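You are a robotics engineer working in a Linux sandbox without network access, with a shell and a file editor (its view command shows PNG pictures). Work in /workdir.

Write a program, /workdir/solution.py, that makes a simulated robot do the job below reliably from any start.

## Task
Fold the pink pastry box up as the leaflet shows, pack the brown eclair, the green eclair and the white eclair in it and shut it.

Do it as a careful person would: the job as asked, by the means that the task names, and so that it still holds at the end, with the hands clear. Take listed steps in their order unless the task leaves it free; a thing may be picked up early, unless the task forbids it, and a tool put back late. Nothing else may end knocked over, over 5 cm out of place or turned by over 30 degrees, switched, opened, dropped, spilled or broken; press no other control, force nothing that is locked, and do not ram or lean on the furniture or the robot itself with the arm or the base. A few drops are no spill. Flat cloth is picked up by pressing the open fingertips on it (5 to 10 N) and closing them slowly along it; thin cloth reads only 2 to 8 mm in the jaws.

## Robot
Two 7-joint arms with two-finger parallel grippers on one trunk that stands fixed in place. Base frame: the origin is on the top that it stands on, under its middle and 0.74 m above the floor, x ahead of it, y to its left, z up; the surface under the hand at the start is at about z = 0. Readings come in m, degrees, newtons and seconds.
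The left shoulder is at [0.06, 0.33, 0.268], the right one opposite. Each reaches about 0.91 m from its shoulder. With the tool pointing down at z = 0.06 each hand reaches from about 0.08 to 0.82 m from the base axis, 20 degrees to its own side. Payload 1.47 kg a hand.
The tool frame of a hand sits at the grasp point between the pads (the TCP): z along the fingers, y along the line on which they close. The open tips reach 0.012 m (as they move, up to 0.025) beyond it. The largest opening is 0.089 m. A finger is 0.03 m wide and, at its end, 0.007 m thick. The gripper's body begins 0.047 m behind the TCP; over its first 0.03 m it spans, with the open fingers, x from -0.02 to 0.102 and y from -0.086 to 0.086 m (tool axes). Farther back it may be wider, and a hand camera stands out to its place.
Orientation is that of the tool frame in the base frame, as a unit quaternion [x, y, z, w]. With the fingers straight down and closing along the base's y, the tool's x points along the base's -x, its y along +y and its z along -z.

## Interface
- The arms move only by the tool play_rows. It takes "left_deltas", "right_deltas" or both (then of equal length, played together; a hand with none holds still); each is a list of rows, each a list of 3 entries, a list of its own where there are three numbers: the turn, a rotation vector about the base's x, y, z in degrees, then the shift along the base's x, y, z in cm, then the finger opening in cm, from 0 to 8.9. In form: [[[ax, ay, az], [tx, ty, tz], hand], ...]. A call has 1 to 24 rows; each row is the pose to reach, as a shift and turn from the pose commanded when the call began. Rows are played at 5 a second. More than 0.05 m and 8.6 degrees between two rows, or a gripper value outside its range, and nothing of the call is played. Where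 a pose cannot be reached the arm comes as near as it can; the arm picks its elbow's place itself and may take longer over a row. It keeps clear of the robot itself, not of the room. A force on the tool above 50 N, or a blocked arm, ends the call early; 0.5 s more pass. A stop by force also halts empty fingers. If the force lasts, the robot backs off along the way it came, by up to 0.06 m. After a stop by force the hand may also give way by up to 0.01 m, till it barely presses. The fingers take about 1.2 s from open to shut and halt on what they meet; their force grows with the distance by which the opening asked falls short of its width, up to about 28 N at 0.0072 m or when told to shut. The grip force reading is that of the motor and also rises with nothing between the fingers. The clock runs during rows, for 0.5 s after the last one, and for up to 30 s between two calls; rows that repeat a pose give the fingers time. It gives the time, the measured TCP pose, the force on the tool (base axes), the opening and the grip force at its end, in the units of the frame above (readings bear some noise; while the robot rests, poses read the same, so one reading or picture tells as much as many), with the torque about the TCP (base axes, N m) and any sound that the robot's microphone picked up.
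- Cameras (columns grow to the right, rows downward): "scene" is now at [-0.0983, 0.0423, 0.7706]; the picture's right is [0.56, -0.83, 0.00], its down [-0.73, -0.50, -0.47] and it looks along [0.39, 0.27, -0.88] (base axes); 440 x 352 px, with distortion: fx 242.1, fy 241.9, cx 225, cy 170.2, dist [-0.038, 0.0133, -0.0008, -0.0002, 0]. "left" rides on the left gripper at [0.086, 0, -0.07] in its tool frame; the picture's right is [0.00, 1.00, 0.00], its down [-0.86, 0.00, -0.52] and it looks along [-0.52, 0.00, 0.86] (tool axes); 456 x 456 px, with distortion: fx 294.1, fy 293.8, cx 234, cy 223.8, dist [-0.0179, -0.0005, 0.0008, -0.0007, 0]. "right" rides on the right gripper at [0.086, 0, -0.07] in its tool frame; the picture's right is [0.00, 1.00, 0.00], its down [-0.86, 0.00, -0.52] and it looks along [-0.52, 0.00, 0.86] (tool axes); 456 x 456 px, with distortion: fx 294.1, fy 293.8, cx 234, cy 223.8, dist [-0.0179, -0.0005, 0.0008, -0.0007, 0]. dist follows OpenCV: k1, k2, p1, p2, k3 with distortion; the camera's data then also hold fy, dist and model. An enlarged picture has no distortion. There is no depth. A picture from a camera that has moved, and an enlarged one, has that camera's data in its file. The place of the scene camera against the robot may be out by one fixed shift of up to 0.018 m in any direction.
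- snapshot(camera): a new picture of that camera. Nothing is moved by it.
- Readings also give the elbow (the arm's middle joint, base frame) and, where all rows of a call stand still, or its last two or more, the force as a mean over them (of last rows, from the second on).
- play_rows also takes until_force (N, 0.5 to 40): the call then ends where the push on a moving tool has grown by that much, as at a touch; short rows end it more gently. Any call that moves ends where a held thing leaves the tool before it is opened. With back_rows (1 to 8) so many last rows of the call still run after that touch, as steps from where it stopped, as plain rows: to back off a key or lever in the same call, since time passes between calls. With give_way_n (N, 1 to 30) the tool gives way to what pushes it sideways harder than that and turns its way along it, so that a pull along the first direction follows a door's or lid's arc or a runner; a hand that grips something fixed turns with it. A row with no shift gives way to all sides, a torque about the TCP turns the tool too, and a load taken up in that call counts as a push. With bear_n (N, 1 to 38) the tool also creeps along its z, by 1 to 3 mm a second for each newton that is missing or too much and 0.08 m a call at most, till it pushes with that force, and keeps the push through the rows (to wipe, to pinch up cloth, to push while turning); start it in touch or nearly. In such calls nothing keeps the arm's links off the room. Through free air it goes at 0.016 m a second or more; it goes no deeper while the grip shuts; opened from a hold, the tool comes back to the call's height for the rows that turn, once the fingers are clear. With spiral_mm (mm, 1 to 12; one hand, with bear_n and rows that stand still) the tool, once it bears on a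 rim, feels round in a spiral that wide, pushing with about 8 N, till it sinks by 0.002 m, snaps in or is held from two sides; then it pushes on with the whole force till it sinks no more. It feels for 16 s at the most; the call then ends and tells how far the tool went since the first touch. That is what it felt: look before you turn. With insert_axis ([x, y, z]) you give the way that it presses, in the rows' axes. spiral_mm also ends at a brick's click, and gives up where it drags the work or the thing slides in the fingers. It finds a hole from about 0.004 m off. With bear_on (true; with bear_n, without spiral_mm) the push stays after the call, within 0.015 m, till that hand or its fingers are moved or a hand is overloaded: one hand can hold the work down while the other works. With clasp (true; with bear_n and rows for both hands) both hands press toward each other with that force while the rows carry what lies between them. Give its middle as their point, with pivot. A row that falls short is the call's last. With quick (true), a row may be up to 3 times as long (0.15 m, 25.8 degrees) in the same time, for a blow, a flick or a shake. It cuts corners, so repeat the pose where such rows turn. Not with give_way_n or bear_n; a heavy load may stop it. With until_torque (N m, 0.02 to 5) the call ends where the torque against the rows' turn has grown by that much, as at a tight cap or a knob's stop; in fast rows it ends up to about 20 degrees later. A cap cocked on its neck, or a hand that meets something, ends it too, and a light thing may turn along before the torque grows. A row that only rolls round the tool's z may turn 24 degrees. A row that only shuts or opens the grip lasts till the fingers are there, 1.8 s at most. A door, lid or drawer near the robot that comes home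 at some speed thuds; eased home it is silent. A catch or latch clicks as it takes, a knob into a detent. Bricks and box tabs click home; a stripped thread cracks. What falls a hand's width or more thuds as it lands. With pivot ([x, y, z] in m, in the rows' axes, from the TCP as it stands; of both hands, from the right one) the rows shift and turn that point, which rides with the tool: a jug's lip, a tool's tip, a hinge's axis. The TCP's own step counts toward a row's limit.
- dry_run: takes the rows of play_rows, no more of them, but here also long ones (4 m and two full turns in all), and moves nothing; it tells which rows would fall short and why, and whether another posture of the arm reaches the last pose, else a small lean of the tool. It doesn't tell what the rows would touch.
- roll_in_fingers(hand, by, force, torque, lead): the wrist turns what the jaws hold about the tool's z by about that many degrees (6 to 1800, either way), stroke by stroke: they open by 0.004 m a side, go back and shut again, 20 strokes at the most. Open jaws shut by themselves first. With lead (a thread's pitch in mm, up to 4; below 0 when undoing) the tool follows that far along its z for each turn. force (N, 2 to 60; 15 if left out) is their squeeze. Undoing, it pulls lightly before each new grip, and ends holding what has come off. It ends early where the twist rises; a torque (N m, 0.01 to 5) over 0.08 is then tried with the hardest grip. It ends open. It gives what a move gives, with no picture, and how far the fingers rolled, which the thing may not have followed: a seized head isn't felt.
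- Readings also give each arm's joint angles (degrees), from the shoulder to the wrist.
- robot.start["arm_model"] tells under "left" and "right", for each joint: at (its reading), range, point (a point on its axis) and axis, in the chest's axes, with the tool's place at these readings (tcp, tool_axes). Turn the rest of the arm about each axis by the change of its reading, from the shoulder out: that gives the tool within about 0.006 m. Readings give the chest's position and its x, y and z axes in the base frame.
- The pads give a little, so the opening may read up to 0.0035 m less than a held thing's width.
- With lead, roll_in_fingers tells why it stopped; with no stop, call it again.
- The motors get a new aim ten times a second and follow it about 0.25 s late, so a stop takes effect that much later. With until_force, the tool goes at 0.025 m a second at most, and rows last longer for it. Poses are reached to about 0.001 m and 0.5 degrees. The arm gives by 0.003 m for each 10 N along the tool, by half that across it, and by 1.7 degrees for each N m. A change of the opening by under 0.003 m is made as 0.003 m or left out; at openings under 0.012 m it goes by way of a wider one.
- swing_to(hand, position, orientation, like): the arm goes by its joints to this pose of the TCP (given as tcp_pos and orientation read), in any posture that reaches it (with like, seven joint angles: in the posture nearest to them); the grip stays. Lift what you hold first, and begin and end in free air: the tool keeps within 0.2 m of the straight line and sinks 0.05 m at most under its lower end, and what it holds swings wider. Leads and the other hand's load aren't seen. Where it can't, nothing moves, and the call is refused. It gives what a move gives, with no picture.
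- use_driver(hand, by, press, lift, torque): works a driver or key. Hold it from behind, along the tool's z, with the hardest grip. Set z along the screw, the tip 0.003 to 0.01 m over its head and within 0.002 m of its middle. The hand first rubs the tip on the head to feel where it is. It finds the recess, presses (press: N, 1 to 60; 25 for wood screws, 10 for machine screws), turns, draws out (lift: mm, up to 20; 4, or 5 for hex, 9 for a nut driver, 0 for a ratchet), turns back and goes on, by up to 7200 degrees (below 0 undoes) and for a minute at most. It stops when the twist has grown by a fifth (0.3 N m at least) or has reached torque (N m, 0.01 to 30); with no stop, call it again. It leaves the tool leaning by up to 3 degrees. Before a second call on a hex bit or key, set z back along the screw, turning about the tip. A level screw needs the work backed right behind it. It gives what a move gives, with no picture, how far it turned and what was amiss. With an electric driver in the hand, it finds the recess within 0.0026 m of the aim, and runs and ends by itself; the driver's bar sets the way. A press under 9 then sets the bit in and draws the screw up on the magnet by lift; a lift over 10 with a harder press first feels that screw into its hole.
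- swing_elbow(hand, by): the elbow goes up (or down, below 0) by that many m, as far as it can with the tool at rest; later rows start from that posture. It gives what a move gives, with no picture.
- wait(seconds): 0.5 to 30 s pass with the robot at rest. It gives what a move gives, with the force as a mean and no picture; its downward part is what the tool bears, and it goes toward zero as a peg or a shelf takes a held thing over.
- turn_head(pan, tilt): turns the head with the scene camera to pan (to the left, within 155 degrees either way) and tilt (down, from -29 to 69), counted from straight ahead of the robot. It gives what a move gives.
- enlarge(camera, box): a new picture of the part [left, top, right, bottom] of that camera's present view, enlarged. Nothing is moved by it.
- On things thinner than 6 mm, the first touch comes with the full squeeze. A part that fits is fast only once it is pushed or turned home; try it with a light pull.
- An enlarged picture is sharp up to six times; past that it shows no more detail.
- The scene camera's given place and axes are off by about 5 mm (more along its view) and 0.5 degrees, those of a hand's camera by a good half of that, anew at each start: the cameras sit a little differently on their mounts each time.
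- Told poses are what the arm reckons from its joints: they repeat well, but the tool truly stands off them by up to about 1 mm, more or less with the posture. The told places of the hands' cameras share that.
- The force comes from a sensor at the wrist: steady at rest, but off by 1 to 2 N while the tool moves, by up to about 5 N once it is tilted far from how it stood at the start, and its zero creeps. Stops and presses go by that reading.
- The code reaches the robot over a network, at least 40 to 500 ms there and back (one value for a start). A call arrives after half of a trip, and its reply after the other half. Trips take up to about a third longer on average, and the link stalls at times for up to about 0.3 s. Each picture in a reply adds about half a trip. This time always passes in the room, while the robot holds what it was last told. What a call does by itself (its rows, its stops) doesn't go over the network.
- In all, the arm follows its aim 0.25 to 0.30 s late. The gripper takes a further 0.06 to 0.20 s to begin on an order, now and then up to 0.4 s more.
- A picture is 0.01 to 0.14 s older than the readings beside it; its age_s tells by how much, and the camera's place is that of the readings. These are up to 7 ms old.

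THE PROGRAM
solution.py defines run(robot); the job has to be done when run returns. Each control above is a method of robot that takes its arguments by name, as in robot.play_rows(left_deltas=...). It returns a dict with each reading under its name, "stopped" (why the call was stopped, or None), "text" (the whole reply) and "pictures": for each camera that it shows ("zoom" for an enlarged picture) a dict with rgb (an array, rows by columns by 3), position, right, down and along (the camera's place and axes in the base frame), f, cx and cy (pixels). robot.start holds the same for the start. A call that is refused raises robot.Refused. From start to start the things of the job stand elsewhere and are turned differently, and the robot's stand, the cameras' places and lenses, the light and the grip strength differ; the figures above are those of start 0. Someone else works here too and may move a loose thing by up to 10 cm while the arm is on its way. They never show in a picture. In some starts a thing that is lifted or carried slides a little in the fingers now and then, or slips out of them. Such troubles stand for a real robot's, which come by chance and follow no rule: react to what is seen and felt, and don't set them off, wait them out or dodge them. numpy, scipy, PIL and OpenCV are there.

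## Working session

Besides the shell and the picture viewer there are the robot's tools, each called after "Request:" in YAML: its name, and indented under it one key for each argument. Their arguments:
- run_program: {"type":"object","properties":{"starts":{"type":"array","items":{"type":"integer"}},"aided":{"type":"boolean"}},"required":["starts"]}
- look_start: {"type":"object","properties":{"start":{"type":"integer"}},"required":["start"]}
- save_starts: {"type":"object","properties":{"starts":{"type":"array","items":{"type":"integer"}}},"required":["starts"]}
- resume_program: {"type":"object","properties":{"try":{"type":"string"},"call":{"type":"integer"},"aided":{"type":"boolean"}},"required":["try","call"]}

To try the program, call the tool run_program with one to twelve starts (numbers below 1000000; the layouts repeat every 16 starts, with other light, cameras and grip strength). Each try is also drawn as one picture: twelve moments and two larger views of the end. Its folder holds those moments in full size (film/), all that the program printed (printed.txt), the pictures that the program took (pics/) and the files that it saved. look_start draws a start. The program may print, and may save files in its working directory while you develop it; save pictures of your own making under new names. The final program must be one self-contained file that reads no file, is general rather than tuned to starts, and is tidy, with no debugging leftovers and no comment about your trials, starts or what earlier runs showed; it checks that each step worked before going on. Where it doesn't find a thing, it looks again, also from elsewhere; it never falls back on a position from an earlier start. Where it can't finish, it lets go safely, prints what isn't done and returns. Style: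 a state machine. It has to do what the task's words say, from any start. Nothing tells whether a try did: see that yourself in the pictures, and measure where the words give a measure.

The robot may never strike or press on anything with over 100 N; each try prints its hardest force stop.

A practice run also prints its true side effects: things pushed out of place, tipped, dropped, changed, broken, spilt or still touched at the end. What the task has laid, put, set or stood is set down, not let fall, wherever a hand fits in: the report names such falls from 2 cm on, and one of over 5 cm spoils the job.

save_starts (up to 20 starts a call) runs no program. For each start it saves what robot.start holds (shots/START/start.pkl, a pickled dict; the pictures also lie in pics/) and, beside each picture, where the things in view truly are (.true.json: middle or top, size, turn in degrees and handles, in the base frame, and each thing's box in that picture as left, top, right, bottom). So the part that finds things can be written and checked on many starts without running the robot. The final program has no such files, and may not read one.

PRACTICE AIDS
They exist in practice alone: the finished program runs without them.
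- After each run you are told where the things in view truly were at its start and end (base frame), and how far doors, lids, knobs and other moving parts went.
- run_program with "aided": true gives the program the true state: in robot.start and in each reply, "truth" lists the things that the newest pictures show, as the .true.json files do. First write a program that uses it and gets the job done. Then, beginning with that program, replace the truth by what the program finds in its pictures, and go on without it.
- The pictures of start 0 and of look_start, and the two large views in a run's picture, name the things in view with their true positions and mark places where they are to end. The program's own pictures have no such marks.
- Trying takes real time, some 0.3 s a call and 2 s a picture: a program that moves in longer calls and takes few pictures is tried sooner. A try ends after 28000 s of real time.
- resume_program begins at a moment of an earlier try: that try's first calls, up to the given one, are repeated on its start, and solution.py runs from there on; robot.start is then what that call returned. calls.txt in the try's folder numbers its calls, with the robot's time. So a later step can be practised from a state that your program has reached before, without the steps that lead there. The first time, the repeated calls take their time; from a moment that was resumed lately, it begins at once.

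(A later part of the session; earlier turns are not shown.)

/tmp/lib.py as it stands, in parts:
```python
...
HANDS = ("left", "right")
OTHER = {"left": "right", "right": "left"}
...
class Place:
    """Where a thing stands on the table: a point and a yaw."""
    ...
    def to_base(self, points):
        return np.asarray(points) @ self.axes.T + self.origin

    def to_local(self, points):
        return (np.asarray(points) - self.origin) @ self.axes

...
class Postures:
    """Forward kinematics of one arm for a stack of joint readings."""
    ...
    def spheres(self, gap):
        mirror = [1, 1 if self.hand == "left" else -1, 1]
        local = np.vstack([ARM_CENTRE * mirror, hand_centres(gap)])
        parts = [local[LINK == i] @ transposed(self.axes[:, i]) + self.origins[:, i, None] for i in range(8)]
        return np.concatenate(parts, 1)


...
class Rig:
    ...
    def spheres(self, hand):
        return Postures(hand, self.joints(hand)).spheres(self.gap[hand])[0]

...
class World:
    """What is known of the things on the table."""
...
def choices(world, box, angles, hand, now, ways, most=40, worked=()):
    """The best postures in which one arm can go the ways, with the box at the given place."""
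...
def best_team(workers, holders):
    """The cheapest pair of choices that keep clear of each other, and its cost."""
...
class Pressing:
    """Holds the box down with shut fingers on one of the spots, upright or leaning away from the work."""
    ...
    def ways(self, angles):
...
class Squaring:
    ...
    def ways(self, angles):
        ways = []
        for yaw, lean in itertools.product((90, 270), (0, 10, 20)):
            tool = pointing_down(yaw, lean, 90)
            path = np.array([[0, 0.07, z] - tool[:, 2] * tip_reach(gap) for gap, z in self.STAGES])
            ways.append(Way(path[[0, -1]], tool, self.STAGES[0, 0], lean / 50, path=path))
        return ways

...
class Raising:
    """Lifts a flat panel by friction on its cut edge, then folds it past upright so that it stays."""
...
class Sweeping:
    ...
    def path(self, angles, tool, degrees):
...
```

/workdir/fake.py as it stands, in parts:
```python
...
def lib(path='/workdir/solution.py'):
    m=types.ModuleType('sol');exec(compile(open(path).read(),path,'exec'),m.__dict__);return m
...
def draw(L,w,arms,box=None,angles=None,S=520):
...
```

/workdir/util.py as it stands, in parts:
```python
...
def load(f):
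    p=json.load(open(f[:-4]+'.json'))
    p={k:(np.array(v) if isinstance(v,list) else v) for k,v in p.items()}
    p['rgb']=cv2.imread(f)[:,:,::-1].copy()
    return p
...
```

```bash
cd /workdir && cat dev/h.py dev/t9.py dev/s1.py build.sh fake.py dry.py util.py lay.py; cat dev/t3.py dev/t4.py dev/t5.py dev/t6.py dev/t7.py dev/t8.py
```

```text
import time, pickle
LOG=open('log.txt','w')
def log(*a):
    print(*a,file=LOG); LOG.flush()
np.set_printoptions(precision=4,suppress=True,linewidth=200)
_call=Rig.call
DATA=[];SEEN={}
def _logged(self,name,**kw):
    try: return _call(self,name,**kw)
    finally:
        for k,v in self.reading.items():
            if k not in ('truth','pictures','text','stopped','time_s') and not k.startswith(('left_','right_','chest','head')) and not any(w in k for w in('joints allow','stopped in row')): log('  NOTE',k,':',str(v)[:200])
Rig.call=_logged
def short(n): return ''.join(w[0] for w in n.split())
def truth(rig,world,tag='',cams=('scene',),place=True,zoom=None):
    th={}
    for c in cams:
        r=rig.robot.snapshot(camera=c) if zoom is None else rig.robot.enlarge(camera=c,box=zoom)
        for t in r['truth']: th[t['name']]=t
    A,B=[],[]
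    for n,p in PANELS.items():
        t=th.get('pink pastry box '+n)
        if t:
            world.angles[n]=t['now']
    fr=panel_frames(world.angles)
    for n,p in PANELS.items():
        t=th.get('pink pastry box '+n)
        if t:
            ax,sh=fr[p.parent]; pv=p.pivot.copy()
            if 'ear' in n: pv[0]=np.sign(pv[0])*.1025
            A.append((ax@pv+sh)[:2]);B.append(t['pivot'][:2])
    b=th.get('pink pastry box')
    if b: A.append([0,0]);B.append(b['centre'][:2])
    if len(A)>=3 and place:
        A=np.array(A)@[1,1j];B=np.array(B)@[1,1j]
        w=((B-B.mean())*(A-A.mean()).conj()).sum();w/=abs(w);o=B.mean()-w*A.mean()
        world.box=Place(o.real,o.imag,np.degrees(np.angle(w)))
    log(tag,'t',round(rig.reading['time_s'],1),*(world.box.origin[:2]*1e3).round().astype(int),round(world.box.yaw,1),*(['tilt',b['tilt']] if b and b['tilt'] else []),{short(n):round(a) for n,a in world.angles.items() if abs(a-SEEN.get(n,0))>.9 and 'pink pastry box '+n in th},'FL',*rig.force('left').round().astype(int),'FR',*rig.force('right').round().astype(int))
    SEEN.update({n:a for n,a in world.angles.items() if abs(a-SEEN.get(n,0))>.9 and 'pink pastry box '+n in th})
    return th
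def world1():
    w=World();w.box=Place(.2043,-.1293,-19.7);w.leaflet=Place(-.13,-.284,89);w.tray=Place(.095,-.48,-177);return w
def plan_team(rig,world,work,holds,worked,angles=None,only=None):
    t=time.time();best=(np.inf,None)
    for h in only or HANDS:
        W=choices(world,world.box,angles or world.angles,h,rig.joints(h),work,worked=worked)
        H=choices(world,world.box,angles or world.angles,OTHER[h],rig.joints(OTHER[h]),holds,150) if W else []
        c=best_team(W,H);log('  plan',h,len(W),len(H),round(c[0],2))
        if c[0]<best[0]: best=c
    if best[1] is None: raise Trouble('no team')
    for c in best[1]: log('  ',c.hand,c.joints[0].round(),'z',c.way.tool[:,2].round(2),'x',c.way.tool[:,0].round(2),round(c.cost,2),round(time.time()-t,1))
    return best[1]
def go(rig,world,team):
    for c in team: rig.grip(c.hand,c.way.gap)
    travel(rig,world,{c.hand:c.joints[0] for c in team})
def st(rig,h,tag=''):
    log(tag,h,'t',rig.reading['time_s'],'err',((rig.pose(h)[0]-rig.aim[h][0])*1e3).round(1),'F',rig.force(h),'gap',rig.opening(h))
def carry(rig,w,side,goal):
    s=np.sign(PANELS[side].pivot[0]);best=None;gap=.05
    for h in HANDS:
        ways=[]
        for yaw in (90,270):
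            tool=pointing_down(yaw);p=np.array([s*.0785,.0,.028+tip_reach(0)]);pts=[p+[s*.007,0,.05],p];tools=[tool,tool]
            n=int(abs(goal.yaw-w.box.yaw)/20)+4
            for k in np.linspace(0,1,n)[1:]:
                b=w.box.moved(*((goal.origin-w.box.origin)[:2]*k),(goal.yaw-w.box.yaw)*k)
                pts.append(w.box.to_local(b.to_base(p)));tools.append(w.box.axes.T@b.axes@tool)
            ways.append(Way(pts,tools,gap))
        c=choices(w,w.box,{},h,rig.joints(h),ways)
        if c and (best is None or c[0].cost<best.cost): best=c[0]
    h=best.hand;log('carry',h,best.joints[0].round(),best.cost)
    rig.grip(h,gap);travel(rig,w,{OTHER[h]:rest_postures(OTHER[h],rig.joints(OTHER[h]))[0],h:best.joints[0]})
    rig.through(h,w.box.to_base(best.way.points[0]-.05*Z));rig.through(h,w.box.to_base(best.way.points[1]),gap=.02);rig.grip(h,0);st(rig,h,'pinch')
    for p,t in zip(best.way.points[2:],best.way.tools[2:]): rig.through(h,w.box.to_base(p),w.box.axes@t,step=.015)
    st(rig,h,'carried');rig.grip(h,gap);rig.shift(h,.06*Z);w.box=goal
    travel(rig,w,{h:rest_postures(h,rig.joints(h))[0]})
def step(rig,w,fold,holder,**kw):
    team=plan_team(rig,w,fold.ways(w.angles),holder.ways(w.angles),[n for n in PANELS if 'lid' in n] if fold.name in('lid','back wall') else ('front wall','wall top','inner wall'))
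    go(rig,w,team);wk,hd=team
    holder.hold(rig,w.box,hd.hand,hd.way);fold.do(rig,w.box,wk.hand,wk.way,**kw);holder.let_go(rig,w.box,hd.hand,hd.way)
    if hasattr(fold,'over'): w.angles[fold.name]=fold.over*.585-7
    truth(rig,w,fold.name,('scene',wk.hand))
def run(robot):
    try: main(robot)
    except Trouble as e:
        import traceback;log('TROUBLE',e,[f.name+':'+str(f.lineno) for f in traceback.extract_tb(e.__traceback__)][1:])
def resume(robot,box,**angles):
    rig=Rig(robot);w=world1();w.box=box;rig.w=w
    for n in PANELS: w.angles[n]=angles.get(short(n),0)
    truth(rig,w,'resume',('scene','left','right'));return rig,w

def peek(rig,tag):
    import copy
    truth(rig,copy.deepcopy(rig.w),'   '+str(tag),('left','right'))

def roll(rig,w):
    R,Q,S=Rolling(),Squaring(),Seating();best=(np.inf,None);fw=('front wall','wall top','inner wall')
    for h in HANDS:
        o=OTHER[h]
        W=choices(w,w.box,w.angles,h,rig.joints(h),R.ways(w.angles),worked=fw)
        H=choices(w,w.box,w.angles,o,rig.joints(o),Q.ways(w.angles),150)
        P=choices(w,w.box,w.angles,o,rig.joints(o),S.ways(w.angles),200,worked=fw)
        for c in W:
            a=best_team([c],H);b=best_team([Choice(h,c.way,c.joints[-1:],0)],P)
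            log('  plan',h,len(H),len(P),a[0],b[0])
            if a[0]+b[0]<best[0]: best=(a[0]+b[0],a[1]+b[1][1:])
    if best[1] is None: raise Trouble('no team')
    wk,hd,pr=best[1]
    for c in best[1]: log('  ',c.hand,c.joints[0].round(),'z',c.way.tool[:,2].round(2),'x',c.way.tool[:,0].round(2),round(c.cost,2))
    go(rig,w,[wk,hd]);Q.hold(rig,w.box,hd.hand,hd.way);R.do(rig,w.box,wk.hand,wk.way);Q.let_go(rig,w.box,hd.hand,hd.way)
    w.angles.update({n:90 for n in fw+('left side','right side','left front ear','right front ear')})
    go(rig,w,[pr]);S.do(rig,w.box,pr.hand,pr.way);R.let_go(rig,w.box,wk.hand,wk.way)
    truth(rig,w,'rolled',('scene','left','right'))

def shut(rig,w):
    S,T=Shutting(),Tucking()
    wk,hd=plan_team(rig,w,S.ways(w.angles),T.ways(w.angles),[n for n in PANELS if 'lid' in n])
    go(rig,w,[wk,hd]);box=w.box;tool=wk.way.tool
    T.hold(rig,box,hd.hand,hd.way);peek(rig,f'hook {box.to_local(rig.pose(hd.hand)[0])-hd.way.points[-1]}')
    rig.through(wk.hand,box.to_base(wk.way.path),step=.012);peek(rig,'57')
    rig.play({wk.hand:track(box,np.linspace(wk.way.path[-1],S.astride(tool,57),9)[1:],tool,np.linspace(0,S.GAP,9)[1:])});peek(rig,'astride')
    p=hd.way.points[-1]+.007*Z;path=hd.way.path;n=len(T.BEND);q=p-.04*Y+.02*Z
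    rig.through(hd.hand,[rig.aim[hd.hand][0]-T.strain,*box.to_base([p,q])],rows=2)
    rig.through(hd.hand,box.to_base(q*[1,1,0]+path[0]*Z+.01*Z),gap=0.)
    rig.through(wk.hand,box.to_base(S.astride(tool,64)),step=.004);peek(rig,'64')
    for k in range(n):
        rig.through(hd.hand,box.to_base(path[k]),step=.008)
        if k>1: peek(rig,'bent')
    rig.play({wk.hand:track(box,[S.astride(tool,l) for l,_,_ in T.LEAD],tool,S.GAP),hd.hand:track(box,path[n:],hd.way.tool,0)},until_force=15);peek(rig,'led')
    rig.through(hd.hand,box.to_base([path[-1]-.02*Y,hd.way.points[0]]));peek(rig,'left')
    t=rig.through(wk.hand,box.to_base(S.astride(tool,93)),step=.003,until_force=15);peek(rig,f'home {t}')
    rig.through(wk.hand,box.to_base([S.astride(tool,88)+.003*Y,wk.way.points[-1]+.003*Y]),step=.005);peek(rig,'off')
    truth(rig,w,'end',('scene','left','right'))
def main(robot):
    rig,w=resume(robot,Place(.271,-.023,1.7),rs=89,ls=89,lfe=90,rfe=90,lbe=80,rbe=80,fw=90,iw=90,wt=90,llw=86,rlw=87,lf=49,bw=41)
    h='right'
    travel(rig,w,{'left':rest_postures('left',rig.joints('left'))[0]})
    for k,(e,x) in enumerate(((Place(.161,-.476,-180),.037),(Place(.095,-.48,-177),-.037),(Place(.029,-.484,-174),0))):
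        z=.006+tip_reach(.034);ways=[]
        for y in (90,270):
            for dy in (0,360,-360):
                a,b=e.origin-SHOULDER[h]*[1,1,0],w.box.to_base([x,-.15,0])-SHOULDER[h]*[1,1,0]
                y0=e.yaw+y;y1=y0+wrap(w.box.yaw-90-y0)+dy
                P=[e.origin+Z*(z+.1),e.origin+Z*(z+.036)];T=[pointing_down(y0)]*2
                for s in np.linspace(0,1,13)[1:]:
                    P.append(SHOULDER[h]*[1,1,0]+heading(bearing(a)+s*wrap(bearing(b)-bearing(a)))*(length(a)*(1-s)+length(b)*s)+Z*(z+.036));T.append(pointing_down(y0+s*(y1-y0)))
                t=pointing_down(y1,4*bool(x),w.box.yaw+180*(x>0))
                P+=list(w.box.to_base([[x,-.125,z+.057],[x,.002,z+.057],[x,.002,z-.001]]));T+=[t]*3
                ways.append(Way(w.box.to_local(P),w.box.axes.T@np.array(T),.05))
        c=choices(w,w.box,w.angles,h,rig.joints(h),ways)[0];P=w.box.to_base(c.way.points);T=w.box.axes@c.way.tools
        go(rig,w,[c]);rig.through(h,e.to_base([0,0,z+.01]));rig.through(h,e.to_base([0,0,z]),step=.004,until_force=3)
        rig.grip(h,.04);rig.grip(h,.032);log('grip',rig.opening(h),rig.reading[h+'_finger_force'],rig.pose(h)[0][2]-z)
        for i in range(1,len(P)-1):
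            rig.through(h,P[i],T[i],step=.015)
            if rig.opening(h)<.0328: log('LOST',i,rig.pose(h)[0]);break
        log('lifted',rig.opening(h),rig.reading[h+'_finger_force'],rig.force(h));peek(rig,'held')
        t=rig.through(h,P[-1],step=.004,until_force=2);peek(rig,f'down {t} {rig.pose(h)[0][2]-z:.4f}')
        rig.grip(h,.037);rig.through(h,P[-2],step=.01)
        if k==1:
            rig.through(h,w.box.to_base([0,.002,z+.057]),pointing_down(w.box.yaw-90),gap=0.);rig.through(h,w.box.to_base([0,.002,z+.001]));rig.through(h,w.box.to_base([0,.002,z]),gap=.038);rig.grip(h,.03);rig.shift(h,.06*Z)
        th=truth(rig,w,'placed',(h,));log([((w.box.to_local(t['centre'])*1e3).round(),t['yaw']) for t in rig.robot.snapshot(camera=h)['truth'] if t['name']=='eclair'])
def main(robot):
    rig=Rig(robot);w=World();rig.w=w;t0=time.time();out={'start':robot.start['pictures'],'head':[],'hand':[],'ecl':[]};T={}
    def note(r):
        for t in r.get('truth',[]): T[t['name']+(str(t['centre']) if t['name']=='eclair' else '')]=t
    def snap(c):
        r=robot.snapshot(camera=c);note(r);return dict(r['pictures'][c],camera=c,joints={h:rig.joints(h) for h in HANDS},gap=dict(rig.gap),pose={h:rig.pose(h) for h in HANDS})
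    note(robot.start);out['joints']={h:rig.joints(h) for h in HANDS}
    for h in HANDS:
        q=rig.joints(h);rig.swing(h,np.array([q[0],-25,0,75,0,130,q[6]]))
    for h in HANDS:
        q=rig.joints(h)
        for j in np.linspace(q,[15,-25,0,75,0,130,np.clip(q[6],-90,90)],int(abs(q[0])/45)+2)[1:]: rig.swing(h,j)
    log('parked',time.time()-t0,rig.reading['time_s'],rig.pose('left')[0])
    for pan in (-140,-70,0,70,140):
        rig.call('turn_head',pan=pan,tilt=69);log(list(rig.reading.get('pictures',{})));out['head'].append(snap('scene'))
    out['parked']=[snap(h) for h in HANDS]
    log('swept',time.time()-t0,rig.reading['time_s'])
    P=lambda n:Place(*T[n]['centre'][:2],T[n]['yaw'])
    try:
        w.box,w.leaflet,w.tray=P('pink pastry box'),P('leaflet'),P('eclair tray')
        w.wall_distance=lambda p:np.minimum(np.minimum(.72-p[...,1],p[...,1]+(.6 if w.tray.origin[1]>-.3 else .72)),(.75-p[...,0]+p[...,1])*.707 if w.leaflet.origin[0]>0 and w.leaflet.origin[1]<.2 else 1)
        mid=w.box.to_base([0,.05,0]);rig.call('turn_head',pan=float(bearing(mid-[-.14,0,0])),tilt=69);p=snap('scene')
        d=mid-np.array(p['position']);u=p['cx']+p['f']*(d@p['right'])/(d@p['along']);v=p['cy']+p['f']*(d@p['down'])/(d@p['along'])
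        r=robot.enlarge(camera='scene',box=[int(u-95),int(v-95),int(u+95),int(v+95)]);out['zoom']=dict(p,**r['pictures']['zoom']);out['zoomkeys']=list(r['pictures']['zoom']);out['head'].append(p)
        def look(h,target,z,yaws):
            ways=[Way([w.box.to_local(target)+heading(y)*(.6*z-.044+b)+Z*z],pointing_down(y),.089,abs(b)*8) for y in yaws for b in (0,-.04,.04)]
            c=choices(w,w.box,w.angles,h,rig.joints(h),ways)
            for k in c[:6:2]:
                try: go(rig,w,[k]);return snap(h),bearing(k.way.tool[:,0])
                except Trouble as e:
                    log('trouble',e)
                    if 'no free' not in str(e): raise
            log('no view',h,z);return None,0
        for h in HANDS:
            park=rig.joints(h);p,y=look(h,mid,.27,range(0,360,30));out['hand'].append(p)
            for z,d in ((.11,120),(.17,240)): out['hand'].append(look(h,mid,z,[y+d+k for k in (-20,0,20)])[0])
            if (w.tray.origin[1]>0)==(h=='left'): out['ecl'].append(look(h,w.tray.origin,.13,range(0,360,30))[0])
            travel(rig,w,{h:park})
    finally:
        out['truth']=T;pickle.dump(out,open('survey.pkl','wb'));log('end',time.time()-t0,rig.reading['time_s'],t0%10000)
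#!/bin/bash
cd /workdir; cat src/*.py > /tmp/lib.py; cp /tmp/lib.py solution.py; for f in "$@"; do cat dev/$f.py >> solution.py; done; python3 -m py_compile solution.py
"""kinematic stand-in for the robot, and a sphere viewer"""
import sys,pickle,numpy as np,cv2,runpy,types
from scipy.spatial.transform import Rotation
def lib(path='/workdir/solution.py'):
    m=types.ModuleType('sol');exec(compile(open(path).read(),path,'exec'),m.__dict__);return m
class Fake:
    class Refused(Exception): pass
    def __init__(s,L,start):
        s.L=L;s.start=pickle.load(open(f'/workdir/shots/{start}/start.pkl','rb'))
        s.q={h:np.array(s.start[h+'_joint angles'],float) for h in L.HANDS};s.g={h:.0889 for h in L.HANDS};s.t=0;s.n=0
    def reply(s,stopped=None):
        r={'stopped':stopped,'text':'','time_s':round(s.t,1),'truth':[]};s.n+=1
        for h in s.q:
            a=s.L.Postures(h,s.q[h]);r[h+'_tcp_pos']=a.tcp[0].tolist();r[h+'_orientation']=Rotation.from_matrix(a.tool[0]).as_quat().tolist()
            r[h+'_joint angles']=s.q[h].tolist();r[h+'_force']=[0,0,0];r[h+'_wrist_torque']=[0,0,0];r[h+'_finger_gap']=s.g[h];r[h+'_finger_force']=0
        return r
    def play_rows(s,until_force=None,**kw):
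        for h in s.q:
            rows=kw.get(h+'_deltas')
            if not rows: continue
            a=s.L.Postures(h,s.q[h]);p,R=a.tcp[0],a.tool[0]
            if until_force: rows=rows[:max(1,len(rows)//2)]
            for rv,d,g in rows:
                s.q[h]=s.L.follow(h,s.q[h][None],(p+np.array(d)/100)[None],(Rotation.from_rotvec(rv,degrees=True).as_matrix()@R)[None])[0][0];s.g[h]=g/100;s.t+=.2
        s.t+=.7
        return s.reply('as much as was asked' if until_force else None)
    def swing_to(s,hand,like,**kw):
        s.t+=.7+np.abs(s.q[hand]-like).max()/40;s.q[hand]=np.array(like);return s.reply()
    def turn_head(s,**kw): return s.reply()
    snapshot=enlarge=wait=turn_head
def draw(L,w,arms,box=None,angles=None,S=520):
    box=box or w.box;out=[]
    for R in (np.array([[0,-1,0],[-1,0,0],[0,0,-1.]]),np.array([[0,1,0],[.42,0,-.91],[-.91,0,-.42]])):
        im=np.full((S,S,3),255,np.uint8);k=S/1.1
        uv=lambda P:(((np.asarray(P)-[.2,0,.2*(R[0,1]>0)])@R.T)[...,:2]*k+S/2).astype(np.int32)
        for pl,h,c in((w.leaflet,L.LEAFLET,(0,160,0)),(w.tray,L.TRAY,(0,100,160))):
            cv2.polylines(im,[uv(pl.to_base(np.array([[1,1,0],[1,-1,0],[-1,-1,0],[-1,1,0]])*h))],True,c)
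        cv2.polylines(im,[uv(w.leaflet.to_base(np.array([[1,1,1],[1,-1,0],[-1,-1,0],[-1,1,1]])*L.LEAFLET))],True,(0,160,0))
        if getattr(w,'table_outline',None) is not None: cv2.polylines(im,[uv(w.table_outline)],True,(0,0,0))
        for n,(ax,sh) in L.panel_frames(angles or w.angles).items():
            p=uv(box.to_base(L.PANELS[n].outline@ax.T+sh));cv2.fillPoly(im,[p],(190,170,240));cv2.polylines(im,[p],True,(60,40,120))
        items=[(c,r,(90,90,90)) for c,r in zip(L.POST,L.POST_RADIUS)]
        for h,sp in arms: items+=[(c,r,(200,100,0) if h=='left' else (0,0,200)) for c,r in zip(sp,L.RADIUS)]
        for c,r,col in items: cv2.circle(im,tuple(map(int,uv(c))),int(r*k),col,1,cv2.LINE_AA)
        out.append(im)
    return np.hstack(out)
import sys,os;sys.path.insert(0,'/workdir');os.chdir('/tmp')
from fake import *
L=lib();R=Fake(L,int(sys.argv[1]));L.run(R);print(R.t,R.n)
import json,glob,numpy as np,cv2
def load(f):
    p=json.load(open(f[:-4]+'.json'))
    p={k:(np.array(v) if isinstance(v,list) else v) for k,v in p.items()}
    p['rgb']=cv2.imread(f)[:,:,::-1].copy()
    return p
def project(p,P):
    d=P-p['position']
    z=d@p['along']; x=d@p['right']/z; y=d@p['down']/z
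    if 'dist' in p:
        k1,k2,p1,p2,k3=p['dist']; r2=x*x+y*y; s=1+k1*r2+k2*r2*r2+k3*r2**3
        x,y=x*s+2*p1*x*y+p2*(r2+2*x*x), y*s+p1*(r2+2*y*y)+2*p2*x*y
    return np.stack([p['f']*x+p['cx'],p.get('fy',p['f'])*y+p['cy']],-1),z
def rectify(pics,o,ex,ey,xs,ys):
    X,Y=np.meshgrid(xs,ys)
    P=o+X[...,None]*ex+Y[...,None]*ey
    acc=np.zeros(X.shape+(3,));W=np.zeros(X.shape)
    for p in pics:
        uv,z=project(p,P); uv=uv.astype(np.float32)
        h,w=p['rgb'].shape[:2]
        wt=np.clip(np.minimum(np.minimum(uv[...,0],w-1-uv[...,0]),np.minimum(uv[...,1],h-1-uv[...,1])),0,50)*(z>0)
        acc+=cv2.remap(p['rgb'],uv[...,0],uv[...,1],cv2.INTER_CUBIC)*wt[...,None];W+=wt
    return (acc/np.maximum(W,1e-9)[...,None]).astype(np.uint8)
import json,glob,os,sys,pickle
def things(s):
    seen={}
    for f in glob.glob(f'shots/{s}/pics/*.true.json'):
        for t in json.load(open(f))['things']:
            t.pop('box',None)
            seen[json.dumps(t)]=t
    return list(seen.values())
if __name__=='__main__':
  for s in sorted(map(int,os.listdir('shots')),key=lambda s:(s%16,s)):
    d=pickle.load(open(f'shots/{s}/start.pkl','rb'))
    print(s%16,s,*[(t['name'][-4:],t['centre'][:2],t['yaw']) for t in sorted(things(s),key=lambda t:t['name'],reverse=True) if t['name'] in ('pink pastry box','leaflet','eclair tray')],[t['size'] for t in things(s) if t['name']=='pink pastry box'])
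def main(robot):
    rig,w=resume(robot,Place(.272,-.024,1.7),rs=89,ls=89,lfe=90,rfe=90,lbe=80,rbe=80,fw=90,iw=90,wt=90,llw=86,rlw=87,lf=49,bw=35)
    shut(rig,w)
def run(robot):
    rig=Rig(robot);w=world1();robot.turn_head(pan=0,tilt=-25)
    rig.swing('right',np.array([0,-15,0,119,0,76,91.]));D=[]
    for h,spot,tool,like in (('left',[.25,.25,0],pointing_down(0),[0,0,0,150,0,30,0]),('left',[.3,-.33,0],pointing_down(40,20,90),[60,30,0,60,0,70,0]),('right',[.14,-.02,0.003],pointing_down(0),[1,42,97,143,128,-57,-44]),('right',[.3,-.33,0],pointing_down(70,30,0),[0,0,0,150,0,30,0])):
        p=standing_on(spot,tool,0);c=choices(w,Place(0,0,0),{},h,np.array(like),[Way([p+.06*Z,p],tool,0)])
        c=min(c,key=lambda c:length(c.joints[0]-like));go(rig,w,[c]);log(c.joints[0])
        touch_down(rig,h,p);p=rig.aim[h][0]
        for d in ([0,0,3],[0,0,-3],[0,0,-7],[3,0,-7],[0,3,-7],[-3,0,-7],[0,-3,-7],[0,0,3]):
            rig.through(h,p+np.array(d)/1000,tool);rig.shift(h,0*Z,rows=2);st(rig,h,d)
            D.append((h,rig.joints(h),rig.aim[h],rig.pose(h),rig.force(h),rig.reading[h+'_wrist_torque']))
        rig.shift(h,.06*Z)
    pickle.dump(D,open('d.pkl','wb'))
def run(robot):
    rig,w=resume(robot,Place(.273,-.02,0),rs=69)
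    th=rig.through
    def slow(h,p,*a,**k):
        if np.ndim(p)==2 and len(p)>20:
            for q in p[:9]:
                th(h,q);log((w.box.to_local(q)*1e3).round(1),(w.box.to_local(rig.pose(h)[0])*1e3).round(1),rig.force(h),rig.force(OTHER[h]),rig.reading[h+'_wrist_torque'])
            p=p[9:]
        return th(h,p,*a,**k)
    rig.through=slow
    step(rig,w,Raising('left side',.051,12,141,(-.045,0,.045)),[(.03,-.04),(.03,.05)],0,28)
def main(robot):
    rig,w=resume(robot,Place(.273,-.02,0),rs=69)
    step(rig,w,Raising('left side',157,(-.045,0,.045),22),Pressing([(.04,-.04),(.04,.05)],0,34))
    step(rig,w,Raising('right side',157,(-.045,0,.045),22),Pressing([(-.04,-.04),(-.04,.05)],180,34))
    if 'truth' not in robot.start: w.angles['left side']=w.angles['right side']=85
    for n in ('left front ear','right front ear','left back ear','right back ear'):
        front='front' in n
        step(rig,w,Sweeping(n,135),Pressing([(0,.2 if front else -.15)],90 if front else -90,12),angles=dict(w.angles))
        if 'truth' not in robot.start: w.angles[n]=75
    step(rig,w,RaisingFront(),Pressing([(-.03,.02),(.03,.02)],90,34))
    step(rig,w,Rolling(),Pressing([(0,.045),(0,.06)],90,20))
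def main(robot):
    rig,w=resume(robot,Place(.271,-.018,2.1),rs=89,ls=89,lfe=90,rfe=90,lbe=80,rbe=80,fw=90,iw=90,wt=90,llw=96,rlw=96,lf=97,bw=39,l=3)
    top=Pressing([(0,-.066,.055)],-90,15,(35,50))
    P=Pushing('lid',Pushing.SHUT)
    wk,hd=plan_team(rig,w,P.ways(w.angles),top.ways(w.angles),[n for n in PANELS if 'lid' in n])
    go(rig,w,[wk,hd]);box=w.box
    top.hold(rig,box,hd.hand,hd.way)
    rig.through(wk.hand,box.to_base(wk.way.path[:10]),step=.012);peek(rig,'45')
    p=hd.way.points[-1]+.003*Z
    rig.through(hd.hand,[rig.aim[hd.hand][0]-top.strain,box.to_base(p),box.to_base(p-.02*Y)],rows=2);peek(rig,'free')
    t=rig.through(wk.hand,box.to_base(wk.way.path[10]),step=.003,until_force=3);peek(rig,f'down {t}')
    ax,sh=panel_frames({'back wall':90,'lid':67,'lid flap':114})['lid flap']
    tuck=standing_on(ax@(PANELS['lid flap'].pivot+.022*Y-CARD/2*Z)+sh,hd.way.tool,0,-ax[:,2]);log('tuck',tuck-p);p=tuck
    rig.through(hd.hand,box.to_base(tuck-.02*Y))
    rig.through(hd.hand,box.to_base(tuck),step=.004);peek(rig,'tucked')
    rig.through(wk.hand,box.to_base(wk.way.path[11]),step=.003);peek(rig,'76')
    rig.through(hd.hand,box.to_base([p-.02*Y,hd.way.points[0]]))
    for k in (12,13,14):
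        rig.through(wk.hand,box.to_base(wk.way.path[k]),step=.004,until_force=20);peek(rig,k)
    rig.through(wk.hand,box.to_base(wk.way.points[-1]),step=.005);peek(rig,'off')
    rig.shift(wk.hand,.06*Z);rig.robot.wait(seconds=10);truth(rig,w,'end',('scene','left','right'))
def main(robot):
    rig,w=resume(robot,Place(.271,-.018,2.5),rs=89,ls=89,lfe=90,rfe=90,lbe=80,rbe=80,fw=90,iw=90,wt=90,llw=86,rlw=87)
    dry='truth' not in robot.start
    step(rig,w,Raising('lid flap',100,(0,)),Pressing([(0,.14),(0,.16)],-90,34))
    step(rig,w,Lifting(),Pressing([(-.02,-.03),(.02,-.03)],-90,20))
    if dry: w.angles['back wall']=17
    step(rig,w,Pushing(),Pressing([(0,-.03)],-90,20))
    if dry: w.angles['back wall']=40
    shut(rig,w)
```

```bash
cd /workdir; cat mont.py topdown.py; ls runs | tail -8; ls runs/055_start0; python3 - <<'E'
import pickle,numpy as np,cv2
for s in (0,1):
    d=pickle.load(open(f'/workdir/runs/055_start{s}/survey.pkl','rb'))
    ims=[p['rgb'][:,:,::-1] for p in d['head'][:5]]
    ims.append(np.zeros_like(ims[0]))
    cv2.imwrite(f'/workdir/view/sv{s}.png',np.vstack([np.hstack(ims[:3][::-1]),np.hstack(ims[3:][::-1])]))
E
```

```text
import sys,cv2,numpy as np
def mont(fs,out,cols=3,scale=1.0):
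    ims=[cv2.imread(f) if isinstance(f,str) else f for f in fs]
    h=max(i.shape[0] for i in ims);w=max(i.shape[1] for i in ims)
    rows=(len(ims)+cols-1)//cols
    M=np.zeros((rows*h,cols*w,3),np.uint8)
    for k,(i,f) in enumerate(zip(ims,fs)):
        r,c=divmod(k,cols)
        M[r*h:r*h+i.shape[0],c*w:c*w+i.shape[1]]=i
        if isinstance(f,str): cv2.putText(M,f.split('/')[-1][:-4],(c*w+3,r*h+14),0,0.5,(0,255,255),1)
    if scale!=1: M=cv2.resize(M,None,fx=scale,fy=scale,interpolation=cv2.INTER_CUBIC if scale>1 else cv2.INTER_AREA)
    cv2.imwrite(out,M)
if __name__=='__main__':
    mont(sys.argv[4:],sys.argv[1],int(sys.argv[2]),float(sys.argv[3]))
from util import *
import pickle,os
ims=[]
res=0.0035
xs=np.arange(.8,-.8,-res); ys=np.arange(.8,-.45,-res)
def px(x,y): return (int((.8-y)/res),int((.8-x)/res))
for s in range(16):
    p=f'shots/{s}/start.pkl'
    if not os.path.exists(p): continue
    d=pickle.load(open(p,'rb'))
    im=rectify([d['pictures']['scene']],np.zeros(3),np.array([0,1.,0]),np.array([1.,0,0]),xs,ys)[:,:,::-1].copy()
    for y in(.33,-.33): cv2.circle(im,px(.06,y),int(.063/res),(255,0,0),1)
    cv2.drawMarker(im,px(0,0),(0,255,0),0,8)
    for f in glob.glob(f'shots/{s}/pics/*.true.json'):
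        for t in json.load(open(f))['things']:
            if t['name'] in('leaflet','eclair tray','pink pastry box','eclair'):
                a=np.radians(t['yaw']);R=np.array([[np.cos(a),-np.sin(a)],[np.sin(a),np.cos(a)]])
                c=np.array([[1,1],[1,-1],[-1,-1],[-1,1]])*np.array(t['size'][:2])/2@R.T+t['centre'][:2]
                cv2.polylines(im,[np.array([px(*q) for q in c])],True,(0,255,255),1)
    cv2.putText(im,str(s),(5,25),0,1,(0,0,255),2)
    ims.append(im)
ims+= [ims[0]*0]*2
cv2.imwrite('view/all.png',np.vstack([np.hstack(ims[i*4:i*4+4]) for i in range(4)]))
051_start1
052_start1
053_start1
054_start1
055_start0
055_start1
055_start4
055_start7
calls.txt
film
film.png
log.txt
pics
printed.txt
solution.py
survey.pkl
```

View /workdir/view/sv0.png

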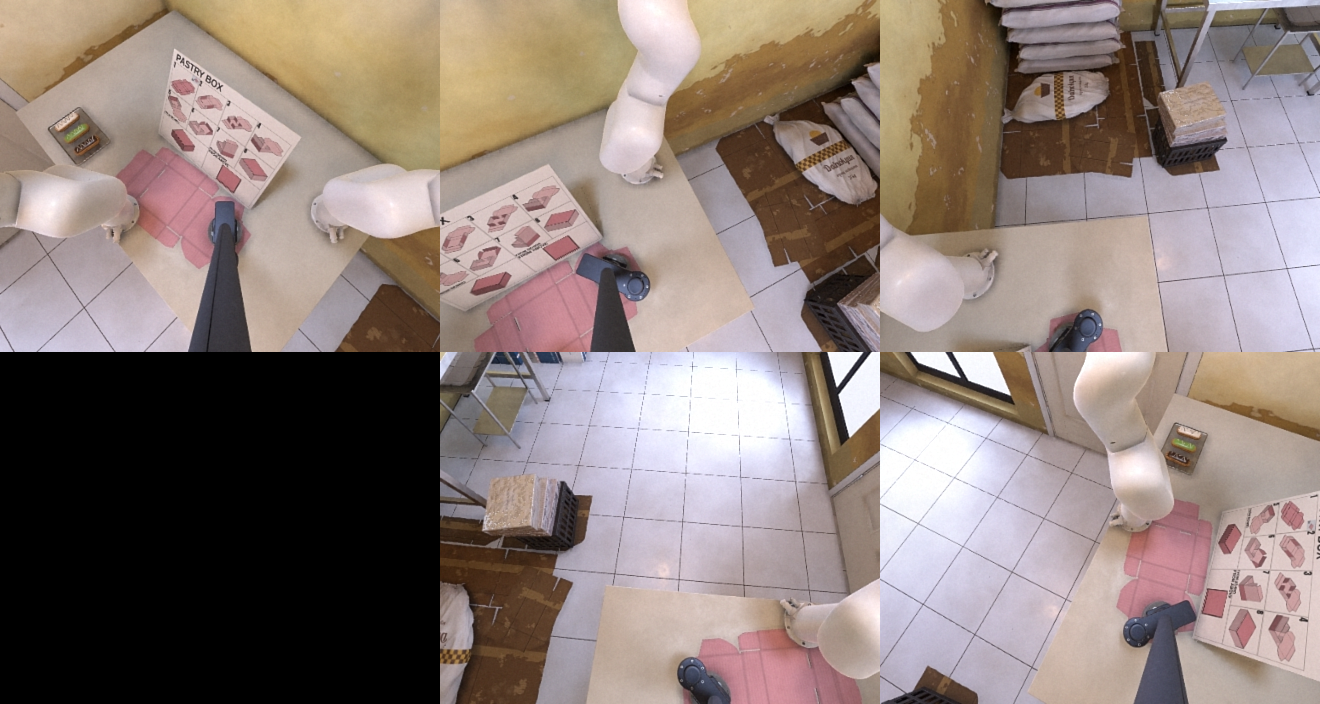

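View /workdir/view/sv1.png

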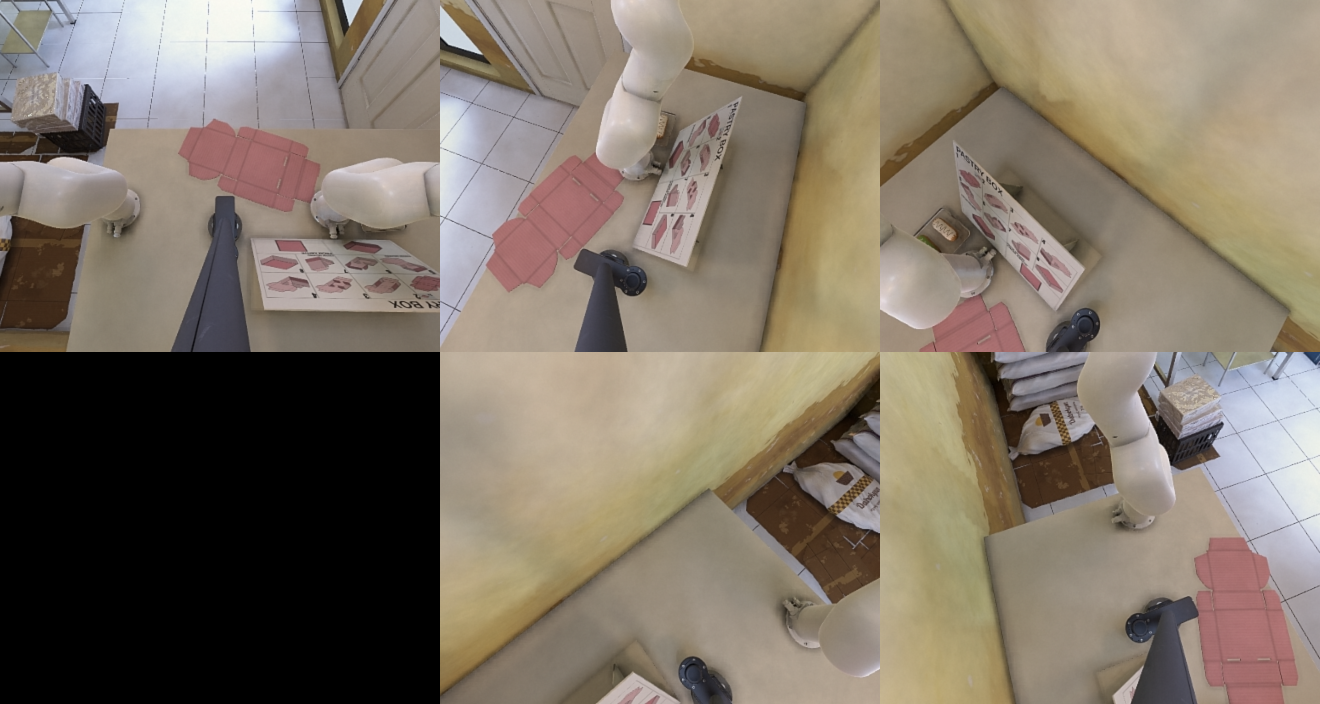

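```bash
cd /workdir && cat > lays.py <<'E'
import numpy as np
# box | leaflet | tray | table (x,y,yaw: +y toward back wall)
TA=(.38+.18/2*1.0,0,0)
def tabA(front=-.38,door=1.39):
    u=door/2**.5-.6;v=front/2**.5+.4
    return ((u+v)/2**.5,(u-v)/2**.5,-135)
LAY={0:((.124,.187,143),(.281,.016,-132),(.34,.524,45),tabA()),
2:((.163,.171,147),(.321,.001,-127),(.383,.522,153),tabA()),
6:((.221,.262,137),(.324,.03,-140),(.432,.453,109),tabA()),
8:((.098,.137,126),(.303,-.037,-134),(.318,.345,155),tabA()),
9:((.151,.184,157),(.364,.029,-129),(.308,.428,-3),tabA()),
11:((.221,.239,145),(.346,.014,-127),(.394,.472,-11),tabA()),
13:((.186,.207,146),(.438,.11,-123),(.382,.478,129),tabA()),
14:((.127,.189,124),(.345,.009,-154),(.415,.49,-8),tabA()),
15:((.169,.172,121),(.35,.003,-133),(.375,.363,-47),tabA()),
4:((.137,.196,179),(.426,.26,-93),(.148,.542,142),(.35,.18,-90)),
10:((.123,.168,-171),(.427,.29,-69),(.128,.513,176),(.35,.18,-90)),
1:((.2043,-.1293,-19.7),(-.13,-.284,89),(.095,-.48,-177),(-.045,-.15,90))}
E
cat > /tmp/f1.py <<'E'
import sys;sys.path.insert(0,'/workdir')
from fake import *
from lays import LAY
import time,cProfile,pstats
L=lib('/tmp/lib.py');globals().update({k:v for k,v in L.__dict__.items() if not k.startswith('__')})
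def world(s):
    w=World();w.box,w.leaflet,w.tray,w.table=[Place(*p) for p in LAY[s]]
    o=w.table.to_local([0,0,0]);lo=min(-.54,o[0]-.54);hi=max(.54,o[0]+.54)
    def wd(p):
        l=w.table.to_local(p);return np.minimum(np.minimum(l[...,0]-lo,hi-l[...,0]),.38-l[...,1])
    w.wall_distance=wd;w.table_outline=w.table.to_base(np.array([[1,1,0],[1,-1,0],[-1,-1,0],[-1,1,0]])*[.6,.4,0]);return w
NOW=np.array([15,0,0,110,0,70,0.])
def team(w,box,angles,W,H,worked):
    best=(np.inf,None);n=[]
    for h in HANDS:
        a=choices(w,box,angles,h,NOW,W,worked=worked)
        b=choices(w,box,angles,OTHER[h],NOW,H,150) if a else []
        c=best_team(a,b);n+=[len(a),len(b)]
        if c[0]<best[0]: best=c
    return best,n
if __name__=='__main__':
  ims=[]
  for s in LAY:
    w=world(s);out=[];arms=[]
    for side,k in (('left side',1),('right side',-1)):
        t=time.time();R=Raising(side,141,(-.045,0,.045));P=Pressing([(k*.03,-.04),(k*.03,.05)],90-90*k,34)
        b,n=team(w,w.box,{},R.ways({}),P.ways({}),());out+=[side,round(b[0],1),n,round(time.time()-t,1)]
    print(s,*out)
    im=draw(L,w,[(h,Postures(h,NOW).spheres(0)[0][:1]) for h in HANDS],S=330)[:,:330].copy();cv2.putText(im,str(s),(5,25),0,1,(0,0,255),2);ims.append(im)
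  cv2.imwrite('/workdir/view/f1.png',np.vstack([np.hstack(ims[i*4:i*4+4]) for i in range(3)]))
E
./build.sh; OMP_NUM_THREADS=1 python3 /tmp/f1.py
```

```text
0 left side inf [0, 0, 0, 0] 0.1 right side 1.7 [2, 150, 2, 150] 1.1
2 left side inf [0, 0, 0, 0] 0.1 right side 1.5 [3, 150, 9, 150] 1.0
6 left side inf [0, 0, 0, 0] 0.1 right side 1.7 [4, 150, 0, 0] 0.4
8 left side 3.9 [10, 150, 6, 150] 0.8 right side 2.1 [6, 150, 7, 150] 1.0
9 left side 2.0 [22, 150, 23, 113] 0.7 right side 1.3 [8, 150, 18, 150] 1.2
11 left side inf [0, 0, 0, 0] 0.1 right side inf [0, 0, 0, 0] 0.0
13 left side inf [0, 0, 0, 0] 0.1 right side inf [0, 0, 0, 0] 0.0
14 left side inf [0, 0, 0, 0] 0.1 right side inf [0, 0, 0, 0] 0.0
15 left side inf [0, 0, 0, 0] 0.1 right side inf [0, 0, 0, 0] 0.0
4 left side 2.0 [40, 150, 40, 128] 1.2 right side 1.1 [7, 150, 25, 150] 1.0
10 left side 1.7 [40, 150, 40, 150] 1.7 right side 1.5 [5, 150, 33, 150] 1.0
1 left side 1.1 [21, 150, 2, 150] 1.1 right side 1.2 [40, 150, 40, 150] 2.0
```

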